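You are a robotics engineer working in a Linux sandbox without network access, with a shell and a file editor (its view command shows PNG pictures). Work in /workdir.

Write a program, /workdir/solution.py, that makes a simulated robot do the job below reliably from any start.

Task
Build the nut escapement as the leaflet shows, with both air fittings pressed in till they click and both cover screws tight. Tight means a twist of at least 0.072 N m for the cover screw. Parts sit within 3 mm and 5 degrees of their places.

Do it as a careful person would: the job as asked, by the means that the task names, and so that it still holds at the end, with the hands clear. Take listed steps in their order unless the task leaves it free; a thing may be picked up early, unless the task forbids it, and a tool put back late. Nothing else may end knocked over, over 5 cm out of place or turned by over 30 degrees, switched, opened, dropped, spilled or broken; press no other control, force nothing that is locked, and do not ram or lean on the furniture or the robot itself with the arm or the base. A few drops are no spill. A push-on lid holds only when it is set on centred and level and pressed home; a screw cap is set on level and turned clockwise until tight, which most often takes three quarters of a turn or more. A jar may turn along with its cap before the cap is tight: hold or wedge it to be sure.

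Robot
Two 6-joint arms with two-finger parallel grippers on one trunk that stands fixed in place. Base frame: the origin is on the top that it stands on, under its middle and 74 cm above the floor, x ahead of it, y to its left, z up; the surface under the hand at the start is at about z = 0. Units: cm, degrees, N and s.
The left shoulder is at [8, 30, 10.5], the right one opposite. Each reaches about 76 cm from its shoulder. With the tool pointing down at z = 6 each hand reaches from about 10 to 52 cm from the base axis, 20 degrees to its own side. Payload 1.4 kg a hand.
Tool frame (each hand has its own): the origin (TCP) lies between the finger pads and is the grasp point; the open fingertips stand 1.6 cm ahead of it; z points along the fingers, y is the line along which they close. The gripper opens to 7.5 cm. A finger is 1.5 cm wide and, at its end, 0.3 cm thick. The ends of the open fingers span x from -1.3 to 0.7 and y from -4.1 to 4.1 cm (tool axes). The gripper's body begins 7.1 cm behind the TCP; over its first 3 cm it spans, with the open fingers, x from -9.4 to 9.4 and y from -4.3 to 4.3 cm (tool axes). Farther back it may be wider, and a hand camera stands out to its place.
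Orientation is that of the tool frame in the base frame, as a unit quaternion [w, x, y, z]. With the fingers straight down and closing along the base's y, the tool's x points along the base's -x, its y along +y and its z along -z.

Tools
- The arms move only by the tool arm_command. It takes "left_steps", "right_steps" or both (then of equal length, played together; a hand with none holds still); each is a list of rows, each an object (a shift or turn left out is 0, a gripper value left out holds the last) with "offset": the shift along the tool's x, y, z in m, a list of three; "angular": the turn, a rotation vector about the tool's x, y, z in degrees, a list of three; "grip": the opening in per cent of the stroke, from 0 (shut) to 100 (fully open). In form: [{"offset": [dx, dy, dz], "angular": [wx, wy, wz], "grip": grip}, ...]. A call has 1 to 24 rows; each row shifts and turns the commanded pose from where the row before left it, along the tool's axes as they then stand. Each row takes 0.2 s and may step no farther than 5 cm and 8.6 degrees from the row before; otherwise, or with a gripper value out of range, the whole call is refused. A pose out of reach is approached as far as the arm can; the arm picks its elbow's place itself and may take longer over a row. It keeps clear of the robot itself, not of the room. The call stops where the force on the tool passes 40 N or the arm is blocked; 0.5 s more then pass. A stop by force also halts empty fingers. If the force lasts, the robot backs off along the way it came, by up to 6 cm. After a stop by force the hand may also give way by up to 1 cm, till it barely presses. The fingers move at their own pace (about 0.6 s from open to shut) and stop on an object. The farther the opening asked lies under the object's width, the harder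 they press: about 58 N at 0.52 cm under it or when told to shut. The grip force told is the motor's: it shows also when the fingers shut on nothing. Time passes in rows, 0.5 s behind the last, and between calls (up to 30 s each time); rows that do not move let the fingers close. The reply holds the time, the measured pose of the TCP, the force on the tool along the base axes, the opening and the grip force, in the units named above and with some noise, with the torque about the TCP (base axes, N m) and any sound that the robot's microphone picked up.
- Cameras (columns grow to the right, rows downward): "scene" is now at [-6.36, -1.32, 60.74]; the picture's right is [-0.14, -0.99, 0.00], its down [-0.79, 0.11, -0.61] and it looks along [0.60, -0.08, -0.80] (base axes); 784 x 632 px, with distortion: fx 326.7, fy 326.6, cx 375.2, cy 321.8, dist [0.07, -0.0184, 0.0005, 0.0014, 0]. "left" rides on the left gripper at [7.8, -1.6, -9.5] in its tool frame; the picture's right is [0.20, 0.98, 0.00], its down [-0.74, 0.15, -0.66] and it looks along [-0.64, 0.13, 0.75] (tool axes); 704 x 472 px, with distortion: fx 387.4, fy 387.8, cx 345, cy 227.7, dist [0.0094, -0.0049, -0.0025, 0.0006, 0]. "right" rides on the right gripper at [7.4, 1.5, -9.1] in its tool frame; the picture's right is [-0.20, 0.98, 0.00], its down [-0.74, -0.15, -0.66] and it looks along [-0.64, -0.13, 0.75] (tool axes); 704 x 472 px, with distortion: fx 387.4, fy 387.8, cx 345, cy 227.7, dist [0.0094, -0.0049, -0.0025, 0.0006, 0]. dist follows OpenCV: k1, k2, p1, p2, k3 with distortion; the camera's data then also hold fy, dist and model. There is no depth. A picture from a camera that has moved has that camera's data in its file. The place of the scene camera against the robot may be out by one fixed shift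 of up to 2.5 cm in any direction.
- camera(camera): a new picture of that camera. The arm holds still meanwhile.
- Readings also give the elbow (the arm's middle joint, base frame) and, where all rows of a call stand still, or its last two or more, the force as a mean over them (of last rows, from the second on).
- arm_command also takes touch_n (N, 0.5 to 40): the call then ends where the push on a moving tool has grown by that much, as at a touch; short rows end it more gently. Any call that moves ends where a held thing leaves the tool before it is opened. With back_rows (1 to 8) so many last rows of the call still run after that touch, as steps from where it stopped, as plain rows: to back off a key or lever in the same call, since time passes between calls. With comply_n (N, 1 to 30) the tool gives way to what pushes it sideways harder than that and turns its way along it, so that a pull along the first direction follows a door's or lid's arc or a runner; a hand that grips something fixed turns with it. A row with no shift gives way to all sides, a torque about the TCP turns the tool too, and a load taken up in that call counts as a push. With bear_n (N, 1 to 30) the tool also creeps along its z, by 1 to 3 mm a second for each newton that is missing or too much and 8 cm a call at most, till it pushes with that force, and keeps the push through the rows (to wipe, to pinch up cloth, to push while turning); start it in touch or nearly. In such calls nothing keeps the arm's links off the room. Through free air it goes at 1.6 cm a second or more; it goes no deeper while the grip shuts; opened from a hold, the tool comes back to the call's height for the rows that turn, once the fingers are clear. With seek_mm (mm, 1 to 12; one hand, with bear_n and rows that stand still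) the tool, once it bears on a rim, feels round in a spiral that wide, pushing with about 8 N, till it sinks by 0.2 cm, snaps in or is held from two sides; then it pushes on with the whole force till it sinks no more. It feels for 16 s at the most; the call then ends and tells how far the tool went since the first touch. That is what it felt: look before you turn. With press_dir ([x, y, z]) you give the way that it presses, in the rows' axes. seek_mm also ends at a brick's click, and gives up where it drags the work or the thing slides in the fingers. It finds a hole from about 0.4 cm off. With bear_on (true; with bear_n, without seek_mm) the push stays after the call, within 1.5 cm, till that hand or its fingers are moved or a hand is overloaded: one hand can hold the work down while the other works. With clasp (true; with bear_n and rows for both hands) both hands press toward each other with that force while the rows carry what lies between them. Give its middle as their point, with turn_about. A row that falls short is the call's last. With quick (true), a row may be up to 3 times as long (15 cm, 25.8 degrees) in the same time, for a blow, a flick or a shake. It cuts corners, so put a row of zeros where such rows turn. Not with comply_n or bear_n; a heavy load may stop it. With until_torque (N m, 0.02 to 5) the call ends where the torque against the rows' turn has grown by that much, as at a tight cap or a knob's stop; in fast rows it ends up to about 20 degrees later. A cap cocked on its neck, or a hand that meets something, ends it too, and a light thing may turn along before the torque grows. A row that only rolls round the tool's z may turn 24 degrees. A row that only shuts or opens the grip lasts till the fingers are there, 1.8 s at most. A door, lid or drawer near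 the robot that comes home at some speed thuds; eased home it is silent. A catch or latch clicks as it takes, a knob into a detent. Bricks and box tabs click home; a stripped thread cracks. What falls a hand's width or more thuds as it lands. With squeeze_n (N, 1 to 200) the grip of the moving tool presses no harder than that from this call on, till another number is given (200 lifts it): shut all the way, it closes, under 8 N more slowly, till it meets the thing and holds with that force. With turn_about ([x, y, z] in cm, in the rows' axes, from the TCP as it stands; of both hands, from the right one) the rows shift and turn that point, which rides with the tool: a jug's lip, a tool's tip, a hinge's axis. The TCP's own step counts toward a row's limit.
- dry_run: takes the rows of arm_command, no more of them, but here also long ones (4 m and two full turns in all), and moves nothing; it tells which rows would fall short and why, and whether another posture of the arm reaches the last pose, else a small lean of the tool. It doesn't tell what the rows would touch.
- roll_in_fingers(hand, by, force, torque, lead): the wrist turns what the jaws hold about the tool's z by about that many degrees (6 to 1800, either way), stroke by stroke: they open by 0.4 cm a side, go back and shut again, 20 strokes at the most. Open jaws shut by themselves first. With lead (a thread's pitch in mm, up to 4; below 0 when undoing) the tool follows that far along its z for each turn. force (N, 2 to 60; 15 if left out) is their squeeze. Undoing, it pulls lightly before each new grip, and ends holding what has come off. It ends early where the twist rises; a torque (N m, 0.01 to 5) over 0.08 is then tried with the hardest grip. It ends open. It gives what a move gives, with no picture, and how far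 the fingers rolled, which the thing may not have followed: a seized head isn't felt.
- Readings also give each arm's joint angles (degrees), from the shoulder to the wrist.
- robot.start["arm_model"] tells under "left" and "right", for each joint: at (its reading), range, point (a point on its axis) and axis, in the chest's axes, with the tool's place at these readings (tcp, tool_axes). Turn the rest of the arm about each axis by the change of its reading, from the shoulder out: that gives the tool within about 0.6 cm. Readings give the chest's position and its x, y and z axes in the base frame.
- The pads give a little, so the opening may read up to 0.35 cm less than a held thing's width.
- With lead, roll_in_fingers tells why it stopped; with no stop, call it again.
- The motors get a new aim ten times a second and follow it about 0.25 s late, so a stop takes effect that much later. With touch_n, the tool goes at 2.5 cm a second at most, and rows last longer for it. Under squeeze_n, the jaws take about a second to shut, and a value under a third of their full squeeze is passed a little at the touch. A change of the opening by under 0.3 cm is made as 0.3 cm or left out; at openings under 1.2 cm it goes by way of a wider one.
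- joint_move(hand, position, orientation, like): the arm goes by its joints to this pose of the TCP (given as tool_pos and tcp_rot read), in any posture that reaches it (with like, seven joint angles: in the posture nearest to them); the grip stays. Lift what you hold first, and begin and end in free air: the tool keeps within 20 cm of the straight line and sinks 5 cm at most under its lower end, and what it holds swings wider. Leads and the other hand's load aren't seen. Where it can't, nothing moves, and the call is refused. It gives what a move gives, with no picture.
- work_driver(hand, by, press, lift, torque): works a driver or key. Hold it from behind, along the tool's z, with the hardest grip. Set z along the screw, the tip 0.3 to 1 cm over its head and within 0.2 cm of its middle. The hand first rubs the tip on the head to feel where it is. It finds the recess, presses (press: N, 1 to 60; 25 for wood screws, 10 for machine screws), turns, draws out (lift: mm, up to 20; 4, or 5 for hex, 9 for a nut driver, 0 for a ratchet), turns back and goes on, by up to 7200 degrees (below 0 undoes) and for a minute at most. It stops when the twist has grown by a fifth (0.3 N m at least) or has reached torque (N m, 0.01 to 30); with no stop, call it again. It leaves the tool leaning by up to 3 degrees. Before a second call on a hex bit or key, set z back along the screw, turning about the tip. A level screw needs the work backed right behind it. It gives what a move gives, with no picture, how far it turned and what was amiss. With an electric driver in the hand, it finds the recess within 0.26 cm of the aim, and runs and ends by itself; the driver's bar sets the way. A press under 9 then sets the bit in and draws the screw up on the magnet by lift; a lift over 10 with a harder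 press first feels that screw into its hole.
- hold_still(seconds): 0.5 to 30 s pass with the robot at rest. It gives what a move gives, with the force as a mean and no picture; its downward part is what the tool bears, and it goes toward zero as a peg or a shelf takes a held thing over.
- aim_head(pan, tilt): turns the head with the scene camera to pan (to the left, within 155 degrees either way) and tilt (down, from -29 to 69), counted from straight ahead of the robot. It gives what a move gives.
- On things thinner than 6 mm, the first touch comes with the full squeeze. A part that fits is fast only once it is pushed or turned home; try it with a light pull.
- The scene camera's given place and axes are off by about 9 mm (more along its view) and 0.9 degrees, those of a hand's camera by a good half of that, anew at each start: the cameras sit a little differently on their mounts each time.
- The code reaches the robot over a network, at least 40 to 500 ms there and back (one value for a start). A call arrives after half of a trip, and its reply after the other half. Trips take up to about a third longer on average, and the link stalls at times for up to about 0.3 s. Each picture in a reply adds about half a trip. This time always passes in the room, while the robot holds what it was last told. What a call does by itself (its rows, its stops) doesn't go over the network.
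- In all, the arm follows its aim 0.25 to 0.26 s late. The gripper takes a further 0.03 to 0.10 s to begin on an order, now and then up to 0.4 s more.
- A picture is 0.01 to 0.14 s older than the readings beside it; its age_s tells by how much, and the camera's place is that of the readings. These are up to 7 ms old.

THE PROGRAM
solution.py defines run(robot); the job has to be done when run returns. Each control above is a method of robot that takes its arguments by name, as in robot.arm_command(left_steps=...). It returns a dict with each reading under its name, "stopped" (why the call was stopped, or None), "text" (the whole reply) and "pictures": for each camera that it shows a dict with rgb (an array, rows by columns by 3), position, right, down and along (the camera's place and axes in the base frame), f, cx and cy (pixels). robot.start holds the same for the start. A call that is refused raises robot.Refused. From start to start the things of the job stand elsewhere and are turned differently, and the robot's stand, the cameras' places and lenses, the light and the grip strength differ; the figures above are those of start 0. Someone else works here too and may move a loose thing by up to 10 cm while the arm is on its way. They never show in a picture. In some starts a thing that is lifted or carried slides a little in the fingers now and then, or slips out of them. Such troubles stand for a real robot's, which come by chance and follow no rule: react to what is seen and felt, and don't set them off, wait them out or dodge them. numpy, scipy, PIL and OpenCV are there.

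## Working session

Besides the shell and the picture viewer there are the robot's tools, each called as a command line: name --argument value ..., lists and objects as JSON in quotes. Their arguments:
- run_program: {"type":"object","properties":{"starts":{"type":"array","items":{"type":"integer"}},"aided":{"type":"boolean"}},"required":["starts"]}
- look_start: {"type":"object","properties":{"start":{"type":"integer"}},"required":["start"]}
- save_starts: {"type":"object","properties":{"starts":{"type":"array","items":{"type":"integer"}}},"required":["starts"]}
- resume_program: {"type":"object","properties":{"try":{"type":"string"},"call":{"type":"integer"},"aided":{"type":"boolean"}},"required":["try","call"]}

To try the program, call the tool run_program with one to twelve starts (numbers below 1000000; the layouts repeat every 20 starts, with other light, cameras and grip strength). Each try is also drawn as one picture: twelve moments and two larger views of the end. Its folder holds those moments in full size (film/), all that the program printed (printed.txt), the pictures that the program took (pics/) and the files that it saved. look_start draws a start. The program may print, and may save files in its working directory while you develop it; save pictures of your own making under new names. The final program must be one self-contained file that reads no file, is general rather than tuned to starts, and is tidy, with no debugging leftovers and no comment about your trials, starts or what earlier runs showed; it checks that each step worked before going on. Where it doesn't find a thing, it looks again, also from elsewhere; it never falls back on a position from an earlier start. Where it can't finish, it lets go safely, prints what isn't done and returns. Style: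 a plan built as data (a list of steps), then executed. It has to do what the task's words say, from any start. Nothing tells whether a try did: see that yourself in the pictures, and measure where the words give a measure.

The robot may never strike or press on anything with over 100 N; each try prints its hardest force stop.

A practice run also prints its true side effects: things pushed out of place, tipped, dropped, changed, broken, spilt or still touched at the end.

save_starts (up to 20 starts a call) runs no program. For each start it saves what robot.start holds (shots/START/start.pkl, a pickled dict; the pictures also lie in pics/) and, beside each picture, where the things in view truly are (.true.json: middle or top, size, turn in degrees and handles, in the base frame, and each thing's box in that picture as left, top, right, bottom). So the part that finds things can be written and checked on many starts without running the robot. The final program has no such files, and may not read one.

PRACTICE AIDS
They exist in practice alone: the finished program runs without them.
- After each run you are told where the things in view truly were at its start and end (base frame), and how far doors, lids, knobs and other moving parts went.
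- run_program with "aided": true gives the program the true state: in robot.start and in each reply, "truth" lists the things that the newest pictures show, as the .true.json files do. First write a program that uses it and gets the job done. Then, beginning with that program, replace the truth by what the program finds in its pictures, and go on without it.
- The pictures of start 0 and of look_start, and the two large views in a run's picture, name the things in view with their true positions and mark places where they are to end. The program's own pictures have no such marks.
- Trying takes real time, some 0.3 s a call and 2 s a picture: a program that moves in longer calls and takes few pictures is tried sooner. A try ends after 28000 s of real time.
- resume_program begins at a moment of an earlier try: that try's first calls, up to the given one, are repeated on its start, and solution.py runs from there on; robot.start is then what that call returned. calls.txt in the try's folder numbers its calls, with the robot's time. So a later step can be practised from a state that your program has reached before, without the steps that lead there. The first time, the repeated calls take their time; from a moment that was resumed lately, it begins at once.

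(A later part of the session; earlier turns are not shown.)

```bash
cd /workdir/dev && cat g_work.py h_run.py x_debug.py
```

```text
from f_plan import *


# ---------------------------------------------------------------------------
# Looking, picking up and putting down
# ---------------------------------------------------------------------------

class Held:
    """A thing in the fingers; 'pose' is told in the tool frame."""

    FIRM = spread_of(0.08, 0.03, 0.06, 0.5, 1.5, 0.5)
    SLID = spread_of(0.25, 0.08, 0.35, 0.8, 10.0, 0.8)
    SLIDES = [shift(x, 0, z) @ turn(Y, angle) for angle in range(-15, 16, 5)
              for x, z in ((0, 0), (0.3, 0), (-0.3, 0), (0, 0.3), (0, 0.6), (0, -0.3))]

    def __init__(self, thing, grip, held_pose):
        self.thing, self.grip, self.pose, self.settled, self.origin = thing, grip, held_pose, held_pose, thing.pose
        self.swung, self.failures = False, 0

    def grasp(self, arm):
        """The hold as the planner is to judge it: the fingertips may come to rest a little before the thing does."""
        return Grasp(arm, self.grip, self.grip.settling @ inverse(self.pose) @ shift(z=-0.2))

    def measure(self, shot):
        view, back = View(shot.picture, self.thing.shape, shot.screens[:1]), inverse(shot.arm.camera)
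        from_pads = shift(*-PAD) @ self.settled
        rolling = spread_of(0, 0, 0, 0, 0, 8.0 * (self.thing.period <= 60))
        expected, spread = back @ self.settled, carried(self.SLID, from_pads) + rolling

        def merit(each):
            return (each.support - 0.006 * surprise(twist_of(inverse(expected) @ each.seen), spread)) * (each.count / firm.count) ** 0.1

        firm = match = best_fit([view], expected, carried(self.FIRM, from_pads) + rolling)
        if match.support < 0.9 and match.count:
            slid = max([fit([view], back @ shift(*PAD) @ slide @ from_pads, expected, spread, 2.5) for slide in self.SLIDES]
                       + [best_fit([view], expected, 3 * spread, 10)], key=merit)
            unclear = abs(unit(expected[:3, 3]) @ expected[:3, 2]) < 0.55 or firm.count < 43
            lead = 0.035 + 0.1 * unclear if self.thing.period < 60 else 0.04 + 5 / match.count
            if merit(slid) > max(match.support + lead, 0.6):
                match, self.settled = slid, shot.arm.camera @ slid.seen
        self.pose = shot.arm.camera @ match.seen
        gone = [self.thing.period < 60 and each.support < 0.8 and view.colouring(each.seen)[0] < 0.68 for each in (firm, match)]
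        self.swung = gone[1] or gone[0] and match.count < 0.75 * firm.count
        shot.screens[1] = (self.thing.shape, match.seen)
        return view, match


class Worker:
    def __init__(self, robot):
        self.robot, self.world = robot, World(robot)
        self.planner, self.arms, self.trying, self.stuck = Planner(self.world), self.world.arms, [], False

    def begin(self):
        self.planner.failed, self.planner.reluctance, self.trying, self.stuck = [], 0.0, [], False
        for arm in self.arms:
            arm.heard = ""

    def heard(self, sound):
        return any(sound in arm.heard for arm in self.arms)

    def holder(self):
        return next((arm for arm in self.arms if arm.held), None)

    def look(self, arm=None):
        name = arm.side if arm else "scene"
        picture = self.robot.camera(camera=name)["pictures"][name]
        if arm:
            arm.read_picture(picture)
        return Shot(picture, self.world.mats[name], self.world.errors, self.arms, arm)

    def insist(self, arm, done):
        if arm.held and arm.opening < arm.held.grip.width - 0.55:
            raise Setback(f"the {arm.held.thing.name} slipped out of the fingers")
        if not done:
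            raise Setback(f"the {arm.side} arm was stopped")

    def rise(self, arm, opening=None):
        """Lifts the hand straight up till it is over all things."""
        room, here = Room(self.world, arm), arm.true_pose()
        height = room.height - apply(here, room.outline())[:, 2].min()
        if height > 0.5:
            self.insist(arm, arm.glide(raised(here, min(height, 3.0)), 1.0))
            if height > 3.5:
                self.insist(arm, arm.travel([room.hover(arm.true_pose())], opening))

    def go(self, arm, links, opening=None):
        """Takes the hand over all things to a hovering pose, with the other arm out of the way."""
        for each in sorted(self.arms, key=lambda each: each is arm):
            goal = links if each is arm else PARKED * (each.outward, 1, 1, 1, 1, 1)
            if np.abs(each.links() - goal).max() > 3.0:
                self.rise(each)
                way = Room(self.world, each).way(each.links(), goal)
                self.insist(each, each.travel(way, opening if each is arm else None))

    def descend(self, arm, goal, opening=None):
        """Takes the hovering hand over a pose in free air, and then down to it."""
        offset = (arm.true_pose() - goal)[:3, 3]
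        if norm(offset[:2]) > 2.5 and offset[2] > 1.5:
            self.insist(arm, arm.glide(raised(goal, offset[2] - 1.0)))
        self.insist(arm, arm.glide(goal, opening=opening))
        if arm.is_far_from(goal):
            arm.jump(arm.joints)
            self.insist(arm, arm.glide(goal))
        if arm.is_far_from(goal):
            raise Setback(f"the {arm.side} arm doesn't get where it should")

    def park(self):
        self.go(self.arms[0], PARKED)

    def look_at(self, point, distance, arms=None, roll=0.0, slant=0.0):
        """A picture of that point by the arm that has the best view of it, or None."""
        options = [(*Room(self.world, arm).viewpoint(point, distance, roll, slant), arm) for arm in arms or self.arms]
        links, _, arm = min(options, key=lambda option: option[1] + norm(point - option[2].shoulder) / 25)
        if links is None:
            return None
        self.go(arm, links, STROKE)
        if arm.opening < STROKE - 0.2:
            arm.grip(STROKE)
        return self.look(arm)

    # -- Getting to know the robot and the table ------------------------------

    def calibrate_camera(self, arm):
        """Finds where the hand's camera truly sits from how it sees the fingers."""
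        views, expected = [], inverse(arm.camera)
        poses = [(0, 5, 95, 60, 0, 0), PARKED, (30, 0, 100, 55, 0, 40), PARKED]
        for links, opening in zip(poses, (STROKE, 2.5, 5.0, 1.5)):
            self.insist(arm, arm.travel([np.multiply(links, (arm.outward, 1, 1, 1, 1, 1))], opening))
            views.append(View(self.look(arm).picture, fingers_shape(round(arm.opening, 2))))
            if links is PARKED:
                match = best_fit(views, expected, carried(spread_of(0.35, 0.35, 0.9, 0.6, 0.6, 0.6), expected), 12)
                if match.support > 0.75:
                    break
        if match.support < 0.55:
            raise Setback(f"the {arm.side} camera doesn't show the fingers")
        arm.camera = inverse(match.seen)

    def scene_shots(self):
        """Pictures of the table with the arms out of the way: as the head stands, then turned aside."""
        for pan in (None, 30.0, -30.0):
            self.park()
            if pan is not None:
                self.robot.aim_head(pan=pan, tilt=55.0)
            shot = self.look()
            self.world.map_table(shot)
            yield shot

    def find_base(self):
        world = self.world
        world.base.pose = None
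        for shot in self.scene_shots():
            sighting = world.search(shot, world.base, world.on_table, [UPRIGHT])
            if sighting and sighting.score > 0.8:
                world.anchor_base(sighting)
                world.find(shot, [world.leaflet])
                for arm, (roll, slant) in itertools.product(self.arms, ((-70, 0), (0, 60), (70, 0))):
                    near = self.look_at(world.base.middle, 23.0, [arm], roll, slant)
                    if near:
                        world.locate_base(near)
                world.leaflet.pose = None
                return shot
        raise Setback("the base is nowhere to be seen")

    def survey(self, step):
        for arm in self.arms:
            self.calibrate_camera(arm)
        self.world.find(self.find_base(), self.world.missing())
        for point in self.world.blank_spots()[:4]:
            missing = [thing for thing in self.world.missing() if thing is not self.world.leaflet]
            if missing:
                self.look_for(missing[0] if len(missing) == 1 else None, point, 28.0)

    def look_for(self, thing, spot, distance, roll=0.0):
        shot = self.look_at(spot, distance, roll=roll, slant=20.0 * bool(roll))
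        if shot:
            self.world.review(shot, thing)

    def leads(self, thing):
        """Searches for the thing in one picture after another: where it was, all over the table, and in its blank spots."""
        world, spot, thing.misses = self.world, thing.spot, []
        yield
        for roll in VIEW_ROLLS * (spot is not None):
            yield self.look_for(thing, spot, 23.0, roll)
        for other in world.known(world.base, *world.screws):
            other.pose = other.pose if other.confirmed or other.fitted else None
        for shot in self.scene_shots():
            yield world.find(shot, world.missing(), thing)
        for point in world.blank_spots()[:12]:
            yield self.look_for(thing, point, 28.0)

    def sightings(self, thing):
        """Follows up each lead from close by, and yields whenever the thing shows for sure."""
        for _ in self.leads(thing):
            grace = 0
            for roll in 2 * VIEW_ROLLS:
                grace -= thing.pose is None
                if grace < 0:
                    break
                self.look_for(thing, thing.spot, 23.0, roll)
                if thing.sure:
                    grace = 2
                    yield
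            thing.reject(2)

    # -- Picking up -----------------------------------------------------------

    def take(self, thing, seats, rise):
        """Looks at the thing from close by and picks it up. Returns the spot for it on the table, if it needs one."""
        for _ in self.sightings(thing):
            grasp, spot = self.approach(thing, seats, rise)
            if grasp and self.close_on(thing, grasp):
                return spot
        raise Setback(f"the {thing.name} is nowhere to be found where it can be grasped", 3)

    def approach(self, thing, seats, rise):
        """Takes a hand over the best grasp in which the robot doesn't meet itself. Returns that and any spot on the table."""
        for _ in range(8):
            grasp, spot, final = self.planner.next_move(thing, seats, rise)
            if grasp is None:
                break
            arm, goal = grasp.arm, thing.guess() @ grasp.tool
            self.trying = [(arm, arm.links_for(goal))]
            self.go(arm, Room(self.world, arm).hover(goal), STROKE)
            if not arm.meets_robot(goal):
                return grasp, None if final else spot
            self.planner.barred += self.trying
        return None, None

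    def close_on(self, thing, grasp):
        """Shuts the fingers on the thing, unless a last look shows that it has moved."""
        arm, world = grasp.arm, self.world
        goal = thing.guess() @ grasp.tool
        opening = min(grasp.grip.width + PICK_GAP, STROKE)
        if Room(world, arm).ease(goal, opening)[0] < 1.0:
            opening = grasp.grip.width + RELEASE_GAP
        above = thing.top + 0.8 - apply(goal, TIP_CORNERS)[:, 2].min()
        self.descend(arm, raised(goal, above), min(opening + 1.5, STROKE))
        world.check(self.look(arm), thing)
        if thing.pose is None:
            return False
        placed = thing.nearest_turn(thing.pose, goal @ inverse(grasp.tool))
        change = twist_of(grasp.tool @ inverse(goal) @ placed)
        if norm(change[:3]) > 1.0 or norm(change[3:]) > 15.0:
            return False
        goal = placed @ grasp.tool
        self.insist(arm, arm.glide(raised(goal, above - 0.4), opening=opening))
        arm.trim(raised(goal, above - 0.4), PAD, np.array([0.1, 0.1, 0.3, 1.5, 1.5, 1.5]), 3)
        self.insist(arm, arm.glide(raised(goal, 0.05), 0.6))
        arm.trim(goal, PAD, np.array([0.08, 0.08, 0.06, 1.2, 1.2, 1.2]), 4)
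        before = inverse(arm.true_pose()) @ placed
        arm.grip(0.0)
        arm.grip(0.0)
        if not -min(0.45, 0.27 * grasp.grip.width) < arm.opening - grasp.grip.width < 0.25:
            raise Setback(f"the fingers missed the {thing.name}")
        point, axis = apply(before, grasp.grip.point), before[:3, :3] @ grasp.grip.axis
        squared = shift(point[0], 0, point[2]) @ pose(matrix=swing(axis, np.sign(axis[1]) * Y)) @ shift(*-point) @ before
        arm.held = Held(thing, grasp.grip, squared @ grasp.grip.settling)
        thing.forget()
        thing.lifted = True
        arm.change_load()
        return True

    # -- Putting down ---------------------------------------------------------

    def carry(self, arm, placed):
        """Brings the held thing to that pose, which is in free air."""
        goal = placed @ inverse(arm.held.pose)
        self.rise(arm)
        self.go(arm, Room(self.world, arm).hover(goal))
        self.descend(arm, goal)

    def let_go(self, arm, backing=0.0):
        """Opens the fingers, draws them back along their length by so much and lifts the hand."""
        held = arm.held
        held.thing.pose, held.thing.stance = arm.true_pose() @ held.pose, None
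        arm.held = None
        arm.grip(min(held.grip.width + RELEASE_GAP, STROKE))
        arm.change_load()
        if backing:
            self.insist(arm, arm.glide(arm.true_pose() @ shift(z=-backing), 0.5))
        self.rise(arm)

    def set_down(self, arm, spot):
        held, corners = arm.held, arm.held.thing.shape.corners
        placed = spot @ held.grip.settling
        placed = raised(placed, apply(spot, corners)[:, 2].min() - apply(placed, corners)[:, 2].min())
        self.trying = [(arm, arm.links_for(placed @ inverse(held.pose)))]
        self.carry(arm, raised(placed, 1.5))
        held.measure(self.look(arm))
        goal = placed @ inverse(held.pose)
        self.insist(arm, arm.glide(raised(goal, 0.3), 0.7))
        for depth in (0.2, 0.5):
            self.insist(arm, arm.glide(raised(goal, -depth), 0.3, free=False))
            if self.height_over(arm, placed) < 0.3:
                break
        if self.height_over(arm, placed) > 0.7:
            raise Setback(f"the {held.thing.name} doesn't come down on the table")
        self.let_go(arm, 1.5)
        held.thing.pose, held.thing.confirmed = spot, False
        self.planner.reluctance += 4.0

    def fetch(self, step):
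        """Picks the thing up, by way of the table if need be, in a grasp that can take it to its seat."""
        thing, arm = self.world.things[step.thing], self.holder()
        if arm:
            spot = self.planner.better_hold(arm, *self.goal(step))
            if spot is None:
                return arm
            self.set_down(arm, spot)
        for _ in range(4):
            spot = self.take(thing, *self.goal(step))
< truncated lines 312-533 >
...ps."""
        thing = self.world.things[step.thing]
        thing.forget()
        thing.last_spot = self.seats(step)[0, :3, 3]
        arm, _, circle = self.hover_over_screw(step)
        self.insist(arm, arm.glide(circle(3.8)[0]))
        self.world.locate_base(self.look(arm))
        tools = circle(1.0)
        self.insist(arm, arm.glide(tools[0], 0.7, 3.2))
        for tool in tools[np.arange(6) * 11 % len(tools)]:
            self.insist(arm, arm.travel([arm.links_near(tool)]))
            arm.trim(tool, PAD, np.array([0.08, 0.08, 0.12, 1.5, 1.5, 5.0]), 3)
            arm.grip(0.0)
            dropped = arm.grip(0.0) and arm.opening < 0.3
            arm.grip(3.2)
            if dropped:
                break
        self.rise(arm)
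        self.confirm(arm, step)

    def tighten(self, step):
        """Turns the screw with the fingertips till it is down and they feel it tight."""
        world, thing = self.world, self.world.things[step.thing]
        arm, sweep, circle = self.hover_over_screw(step)
        self.insist(arm, arm.glide(circle(3.0)[0]))
        world.check(self.look(arm), thing)
        idle = self.twist(arm, circle(3.0))
        world.check(self.look(arm), thing)
        self.insist(arm, arm.follow(arm.links_for(circle(3.0))[::-1], TURNING_GAP)[0])
        depth, twists, missed = 0.12, [], 0
        for stroke in range(MOST_STROKES):
            left = thing.pose[2, 3] - self.seats(step)[0, 2, 3] + THREAD
            if missed or left < 0.05 or stroke % 4 == 0:
                self.insist(arm, arm.glide(circle(left + 0.5)[0], 0.7))
                world.locate_base(self.look(arm))
            arm.trim(circle(left + 0.35)[0], PAD, np.array([0.12, 0.12, 0.15, 1.5, 1.5, 5.0]), 3)
            self.insist(arm, arm.glide(circle(left - depth)[0], 0.25, free=False))
            arm.grip(0.0)
            twist = self.twist(arm, circle(max(left - depth, -0.08))) - idle if arm.opening > 0.55 else 0.0
            missed = 0 if arm.opening > 0.55 else missed + 1
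            log("stroke", stroke, "left %.2f depth %.2f twist %.3f idle %.3f" % (left, depth, twist, idle), not missed, arm.opening, DBG["screw"](arm, thing))
            if missed > 4:
                if left > THREAD - 0.1:
                    thing.forget()
                raise Setback(f"the fingers miss the {thing.name}")
            if not missed:
                thing.sink(world.base, min(left, PITCH * sweep / 360))
                twists += [twist] if left < 0.01 else []
            depth = min(depth + 0.07 * (missed > 0 or left < 0.01 and twist < FIRM_TWIST), 0.3)
            arm.grip(TURNING_GAP)
            if sum(each > FIRM_TWIST for each in twists) >= 2 or sum(each > TIGHT + 0.01 for each in twists) >= 4:
                break
            back = arm.links_for(circle(left + 0.35))
            self.insist(arm, arm.follow(back[int(np.abs(back - arm.links())[:, 5].argmin())::-1])[0])
        self.rise(arm)
        arm.grip(STROKE)
        shot = self.look(arm)
        world.locate_base(shot)
        tight = max(twists, default=0.0) > TIGHT + 0.015 or sum(sorted(twists)[-3:]) / 3 > TIGHT + 0.008
        if not tight or not world.shows(shot, thing, raised(self.seats(step)[0], -THREAD), 0.55)[0]:
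            raise Setback(f"the {thing.name} isn't tight")

    def twist(self, arm, tools):
        """Turns the hand through these poses and tells the mean torque against that, in N m."""
        torques = []
        for part in np.array_split(arm.links_for(tools[1:]), 3):
            if not arm.follow(part)[0]:
                return 0.0
            torques.append(arm.reply[arm.side + "_moment"][2])
        return float(np.mean(torques))

    def withdraw(self):
        """Takes note of what the fingers have lost, and gets the hands clear of the work."""
        for arm in self.arms:
            if arm.held and arm.opening < arm.held.grip.width - 0.55:
                arm.held.thing.last_spot = arm.true_pose()[:3, 3] * (1, 1, 0)
                arm.held = None
            arm.change_load()
            if not arm.held:
                arm.grip(min(arm.opening + 0.8, STROKE))
            self.rise(arm)

    def recover(self, step):
        """Makes ready for another attempt, which is to go about it another way if there is one."""
        self.planner.failed += self.trying
        self.trying, self.stuck, arm = [], False, self.holder()
        if arm and self.heard("snap"):
            self.let_go(arm)
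        elif arm:
            arm.held.failures += 1
        self.withdraw()
        if step.seat and not self.holder() and not self.world.things[step.thing].fitted:
            self.look_at_seat(step)

    def finish(self):
        """Puts back what is still held and parks the arms."""
        try:
            if self.holder():
                self.withdraw()
            if self.holder():
                self.set_down(self.holder(), self.planner.way_back(self.holder()))
            self.park()
        except Setback as setback:
            print(f"The hands aren't clear: {setback}.")


ROCKING = np.array([(0, 0, 0, 1.2 * math.cos(angle), 1.2 * math.sin(angle), 0) for angle in np.arange(12) * np.pi / 3] + [(0,) * 6])
VIEW_ROLLS = (0, 70, -70)
SHANK, THREAD, PITCH = 3.5, 0.45, 0.08
TIGHT, FIRM_TWIST, MOST_STROKES = 0.072, 0.105, 26
PECKS = [(0, 0), (0, 0), (1, 0), (-1, 0), (0, 0), (0, 1), (0, -1), (2, 0), (-2, 0), (1, 1), (-1, -1), (1, -1), (-1, 1)]
from g_work import *


# ---------------------------------------------------------------------------
# The plan
# ---------------------------------------------------------------------------

class Step:
    """'seat' is the thing's place on its host (the base, if none is named), and 'entry' how far above that it first
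    meets pins or a hole. 'slack' is how exactly it is to be aimed, and 'aside' how far off the seat."""

    def __init__(self, skill, thing, seat=None, entry=0.0, slack=0.0, host=None, aside=(0, 0, 0), lean=0.0, drop=0.0):
        self.skill, self.thing, self.seat, self.entry, self.slack = skill, thing, seat, entry, slack
        self.host, self.aside, self.lean, self.drop = host, np.array(aside, float), lean, drop


PLAN = [Step(Worker.survey, "base"),
        Step(Worker.put_on, "plate", (-2.75, -3.25, 1.8), 2.5, 0.05),
        Step(Worker.put_on, "first rail", (-2.75, -4.9, 2.6), 1.7, 0.05),
        Step(Worker.put_on, "second rail", (-2.75, -1.6, 2.6), 1.7, 0.05),
        Step(Worker.put_on, "guide", (6.8, -2.45, 1.8), 1.4, 0.05),
        Step(Worker.slide_in, "shuttle", (4.5, -2.0, 1.8), 1.8, 0.035, aside=(0.04, 0.3, 0)),
        Step(Worker.put_on, "cylinder", (4.5, 4.75, 1.8), 1.2, 0.05),
        Step(Worker.press_in, "first fitting", (0, -1.3, 2.0), 0.8, 0.06, host="cylinder", lean=11.0),
        Step(Worker.press_in, "second fitting", (0, 1.3, 2.0), 0.8, 0.06, host="cylinder", lean=11.0),
        Step(Worker.put_on, "cover", (-2.75, -3.25, 3.6), 0.85, 0.05, aside=(-0.06, 0, 0)),
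        Step(Worker.screw_in, "first screw", (0, -1.65, -2.25), 3.05, 0.035, host="cover", drop=0.5),
        Step(Worker.screw_in, "second screw", (0, 1.65, -2.25), 3.05, 0.035, host="cover", drop=0.5),
        Step(Worker.put_on, "sensor", (2.6, 0, 0.1), 1.7, 0.035, host="cover")]
ATTEMPTS = 7


def carry_out(worker, step):
    worker.begin()
    spent = 0
    while spent < ATTEMPTS:
        try:
            if spent:
                worker.recover(step)
            step.skill(worker, step)
            return True
        except Setback as setback:
            spent += setback.attempts
            print(f"Setback: {setback}.")
    return False


def run(robot):
    worker = Worker(robot)
    left = list(itertools.dropwhile(lambda step: carry_out(worker, step), PLAN))
    worker.finish()
    print("Not done: " + ", ".join(step.thing for step in left) + "." if left else "The escapement is built.")
import pickle,time,traceback,warnings
np.set_printoptions(suppress=True,linewidth=220,precision=2)
LOG=open('log.txt','w');DBG={'n':0,'items':[],'shot':None,'w':None}
def log(*a):
    w=DBG['w'];t=max(x.reply['time'] for x in w.arms) if w else 0
    print('%6.1f #%d'%(t,DBG['n']),*a,file=LOG,flush=True)
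def _flush():
    sh=DBG['shot']
    if sh is None: return
    im=cv2.resize(sh.picture.rgb[:,:,::-1],None,fx=2,fy=2,interpolation=cv2.INTER_CUBIC)
    for k,(view,T) in enumerate(DBG['items']):
        for u in view.edges(T)[2]:
            c=(u+.5)*2-.5;cv2.circle(im,(int(c[0]*16),int(c[1]*16)),12,[(0,255,0),(255,0,255),(0,255,255),(255,255,0)][k%4],-1,cv2.LINE_AA,4)
    if sh.arm: im=cv2.rotate(im,cv2.ROTATE_180)
    cv2.putText(im,str(DBG['n']),(5,28),0,1,(0,255,255),2);cv2.imwrite('o%03d.jpg'%DBG['n'],im,[1,88]);DBG['items']=[];DBG['shot']=None
def wrapm(cls,name,before=None,after=None):
    f=getattr(cls,name)
    def g(self,*a,**k):
        if before: before(self,*a,**k)
        r=f(self,*a,**k)
        if after: after(r,self,*a,**k)
        return r
    setattr(cls,name,g)
def _state(w):
    return dict(values=w.errors.values.copy(),spread=w.errors.spread.copy(),anchor=w.base_anchor,mats=w.mats,bare=w.bare.copy(),
        things={n:(t.pose,t.stance,t.on_base,t.confirmed,t.last_spot,t.lifted) for n,t in w.things.items()},
        arms=[(a.joints.copy(),a.play,a.opening,a.camera,a.held and (a.held.thing.name,a.held.pose,a.held.settled,a.held.grip.__dict__),a.shoulder) for a in w.arms])
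def _look(r,self,arm=None):
    _flush();DBG['n']+=1;DBG['shot']=r;p=r.picture
    d=dict(rgb=cv2.imencode('.png',p.rgb)[1],f=p.focal[0],fy=p.focal[1],cx=p.centre[0],cy=p.centre[1],dist=p.lens,position=r.stated[:3,3],right=r.stated[:3,0],down=r.stated[:3,1],along=r.stated[:3,2])
    pickle.dump(dict(pic=d,cam=arm.side if arm else 'scene',state=_state(self.world)),open('s%03d.pkl'%DBG['n'],'wb'))
wrapm(Worker,'look',after=_look)
def fs(s): return 'sup %.2f in %.2f out %.2f vis %.2f'%(s.match.support,s.inner,s.outer,s.match.in_sight)
def _acc(r,self,th,s):
    if s.shot is DBG['shot']: DBG['items'].append((s.view,s.match.seen))
    log('  seen',th.name,th.middle,'yaw %.0f tilt %.0f'%(yaw_of(th.pose),tilt_of(th.pose)),fs(s),'loose'*(s.stance is None),'unsure'*bool(s.near and not th.sure))
wrapm(World,'accept',after=_acc)
def _base(r,self,s):
    DBG['items'].append((s.view,s.match.seen));log('  base',s.change,fs(s),'n',s.match.count,'sd',np.sqrt(np.diag(s.match.spread))[:3].round(3).tolist())
wrapm(World,'take_base',after=_base)
wrapm(Thing,'forget',before=lambda self:traceback.extract_stack()[-3].name in('sits','close_on') or log('  forget',self.name))
def _screw(arm,thing):
    c=thing.middle;t=sorted([t for t in arm.reply.get('truth') or () if t['name']=='cover screw'],key=lambda t:norm(c-t['centre']))[:1]
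    return [(t['centre'][2],t['yaw']) for t in t]
DBG['screw']=_screw
wrapm(World,'shows',after=lambda r,self,shot,th,seat,*a:th in self.screws and log('  shows',r[0],r[1] is not None and twist_of(inverse(seat)@r[1])))
def tru(th,P,w):
    key=th.name.split()[-1];T=[t for t in DBG.get('truth') or () if t['name'].split()[-1]==key]
    if not T: return ''
    c=apply(P,th.shape.middle);t=min(T,key=lambda t:norm(c-t['centre']));b=w.base.pose
    k=[t for t in DBG['truth0'] if t['name']=='escapement base'];bt=flat(*(k[0]['centre'][:2] if k else b[:2,3]),yaw=k[0]['yaw'] if k else -90)
    return 'true err %s tilt %.1f/%d'%((apply(inverse(b),c)-apply(inverse(bt),t['centre'])).round(2),tilt_of(P),t['tilt'])
def _meas(r,self,shot):
    DBG['items'].append((r[0],r[1].seen));o=self.__dict__.setdefault('_first',self.settled);c=shift(*-PAD)
    log('  held',self.thing.name,twist_of(c@self.pose@inverse(c@o)),'sup %.2f n %d'%(r[1].support,r[1].count),'open',shot.arm.opening,tru(self.thing,shot.arm.true_pose()@self.pose,DBG['w']))
wrapm(Held,'measure',after=_meas)
def _sits(r,self,shot,th,seats):
    if th.pose is None: return log('SITS',th.name,r)
    T=inverse(shot.camera())@th.pose;v=self.view(shot,th,th.pose);DBG['items'].append((v,T));seat=max(seats,key=lambda e:np.trace(e[:3,:3].T@th.pose[:3,:3]))
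    log('SITS',th.name,r,twist_of(inverse(seat)@th.pose),'sup %.2f'%fit([v],T,T,FIXED*.01,1).support)
wrapm(World,'sits',after=_sits)
def _fitted(r,self,shot,th):
    DBG['items'].append((self.view(shot,th,th.pose),inverse(shot.camera())@th.pose));log('  host',th.name,twist_of(th.on_base))
wrapm(World,'locate_fitted',after=_fitted)
def _call(r,self,control,**k):
    DBG['calls']=DBG.get('calls',0)+1
    DBG.setdefault('moves',[]).append((self.side,r['time'],self.aim.copy(),self.joints.copy(),self.held and self.held.thing.name,len(k.get(self.side+'_steps',())),self.force,self.opening))
    extra=[l for l in r['text'].split('\n') if l and not l.startswith(('left','right','chest','head pan','time','stopped','stops so'))]
    if r['stopped'] or control not in('arm_command','joint_move') or extra: log('  CALL',control,r['stopped'],'|',extra)
wrapm(Arm,'call',after=_call)
wrapm(Arm,'trim',before=lambda self,*a:DBG.update(c0=DBG.get('calls',0)),after=lambda r,self,g,p,t,n=5:log('  trim',bool(r),DBG['calls']-DBG['c0'],self.miss(g,p),*(('bias',self.lag[:,0],'fr',self.lag[:,1]) if not r else ())))
wrapm(Worker,'height_over',after=lambda r,self,arm,seat:DBG.get('hc')!=DBG['calls'] and not DBG.update(hc=DBG['calls']) and log('  height %.2f'%r,'off',twist_of(inverse(seat)@arm.true_pose()@arm.held.pose),'lag',arm.aim-arm.joints,'F',arm.force))
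def _nm(r,self,th,*a): log('  plan',th.name,r[0] and (r[0].arm.side,r[0].grip.point,'tilt %.0f'%tilt_of(th.pose@r[0].tool@turn(X,180)),r[0].arm.links_for(th.pose@r[0].tool).round()),r[2],None if r[2] else r[1][:3,3])
wrapm(Planner,'next_move',after=_nm)
wrapm(Worker,'feel_rim',before=lambda self,a,*k:DBG.update(hp=a.held.pose),after=lambda r,self,a,*k:log('  feel',(a.held.pose-DBG['hp'])[:3,3]))
for _n in('put_on','slide_in','close_on','set_down','enter','let_go','recover','sweep','press_in','screw_in','straighten','tighten'):
    if hasattr(Worker,_n): wrapm(Worker,_n,before=lambda self,*a,_n=_n,**k:log(_n.upper()))
wrapm(Worker,'close_on',after=lambda r,self,th,g:log('  closed',r,g.arm.opening,g.grip.width))
wrapm(Arm,'meets_robot',after=lambda r,self,T:r and log('  BARRED'))
wrapm(Planner,'better_hold',after=lambda r,self,*a:log('  better_hold',r is not None and r[:3,3]))
wrapm(Worker,'__init__',after=lambda r,self,robot:DBG.update(w=self.world))
wrapm(Setback,'__init__',before=lambda self,m,*a:log('SETBACK',m))
_run=run
def run(robot):
    t0=time.process_time();cam=robot.camera;DBG['truth0']=list(robot.start.get('truth') or ())
    def camera(**k):
        r=cam(**k);DBG['truth']=r.get('truth');DBG['truth0']+=[t for t in r.get('truth') or () if t['name']=='escapement base'];return r
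    robot.camera=camera
    try: _run(robot)
    except Exception: log(traceback.format_exc());print(traceback.format_exc()[-600:])
    pickle.dump(DBG.get('moves'),open('moves.pkl','wb'));_flush();w=DBG['w'];print('fitted',sum(t.fitted for t in w.things.values()),'pics',DBG['n'],'cpu %.0f'%(time.process_time()-t0))
```

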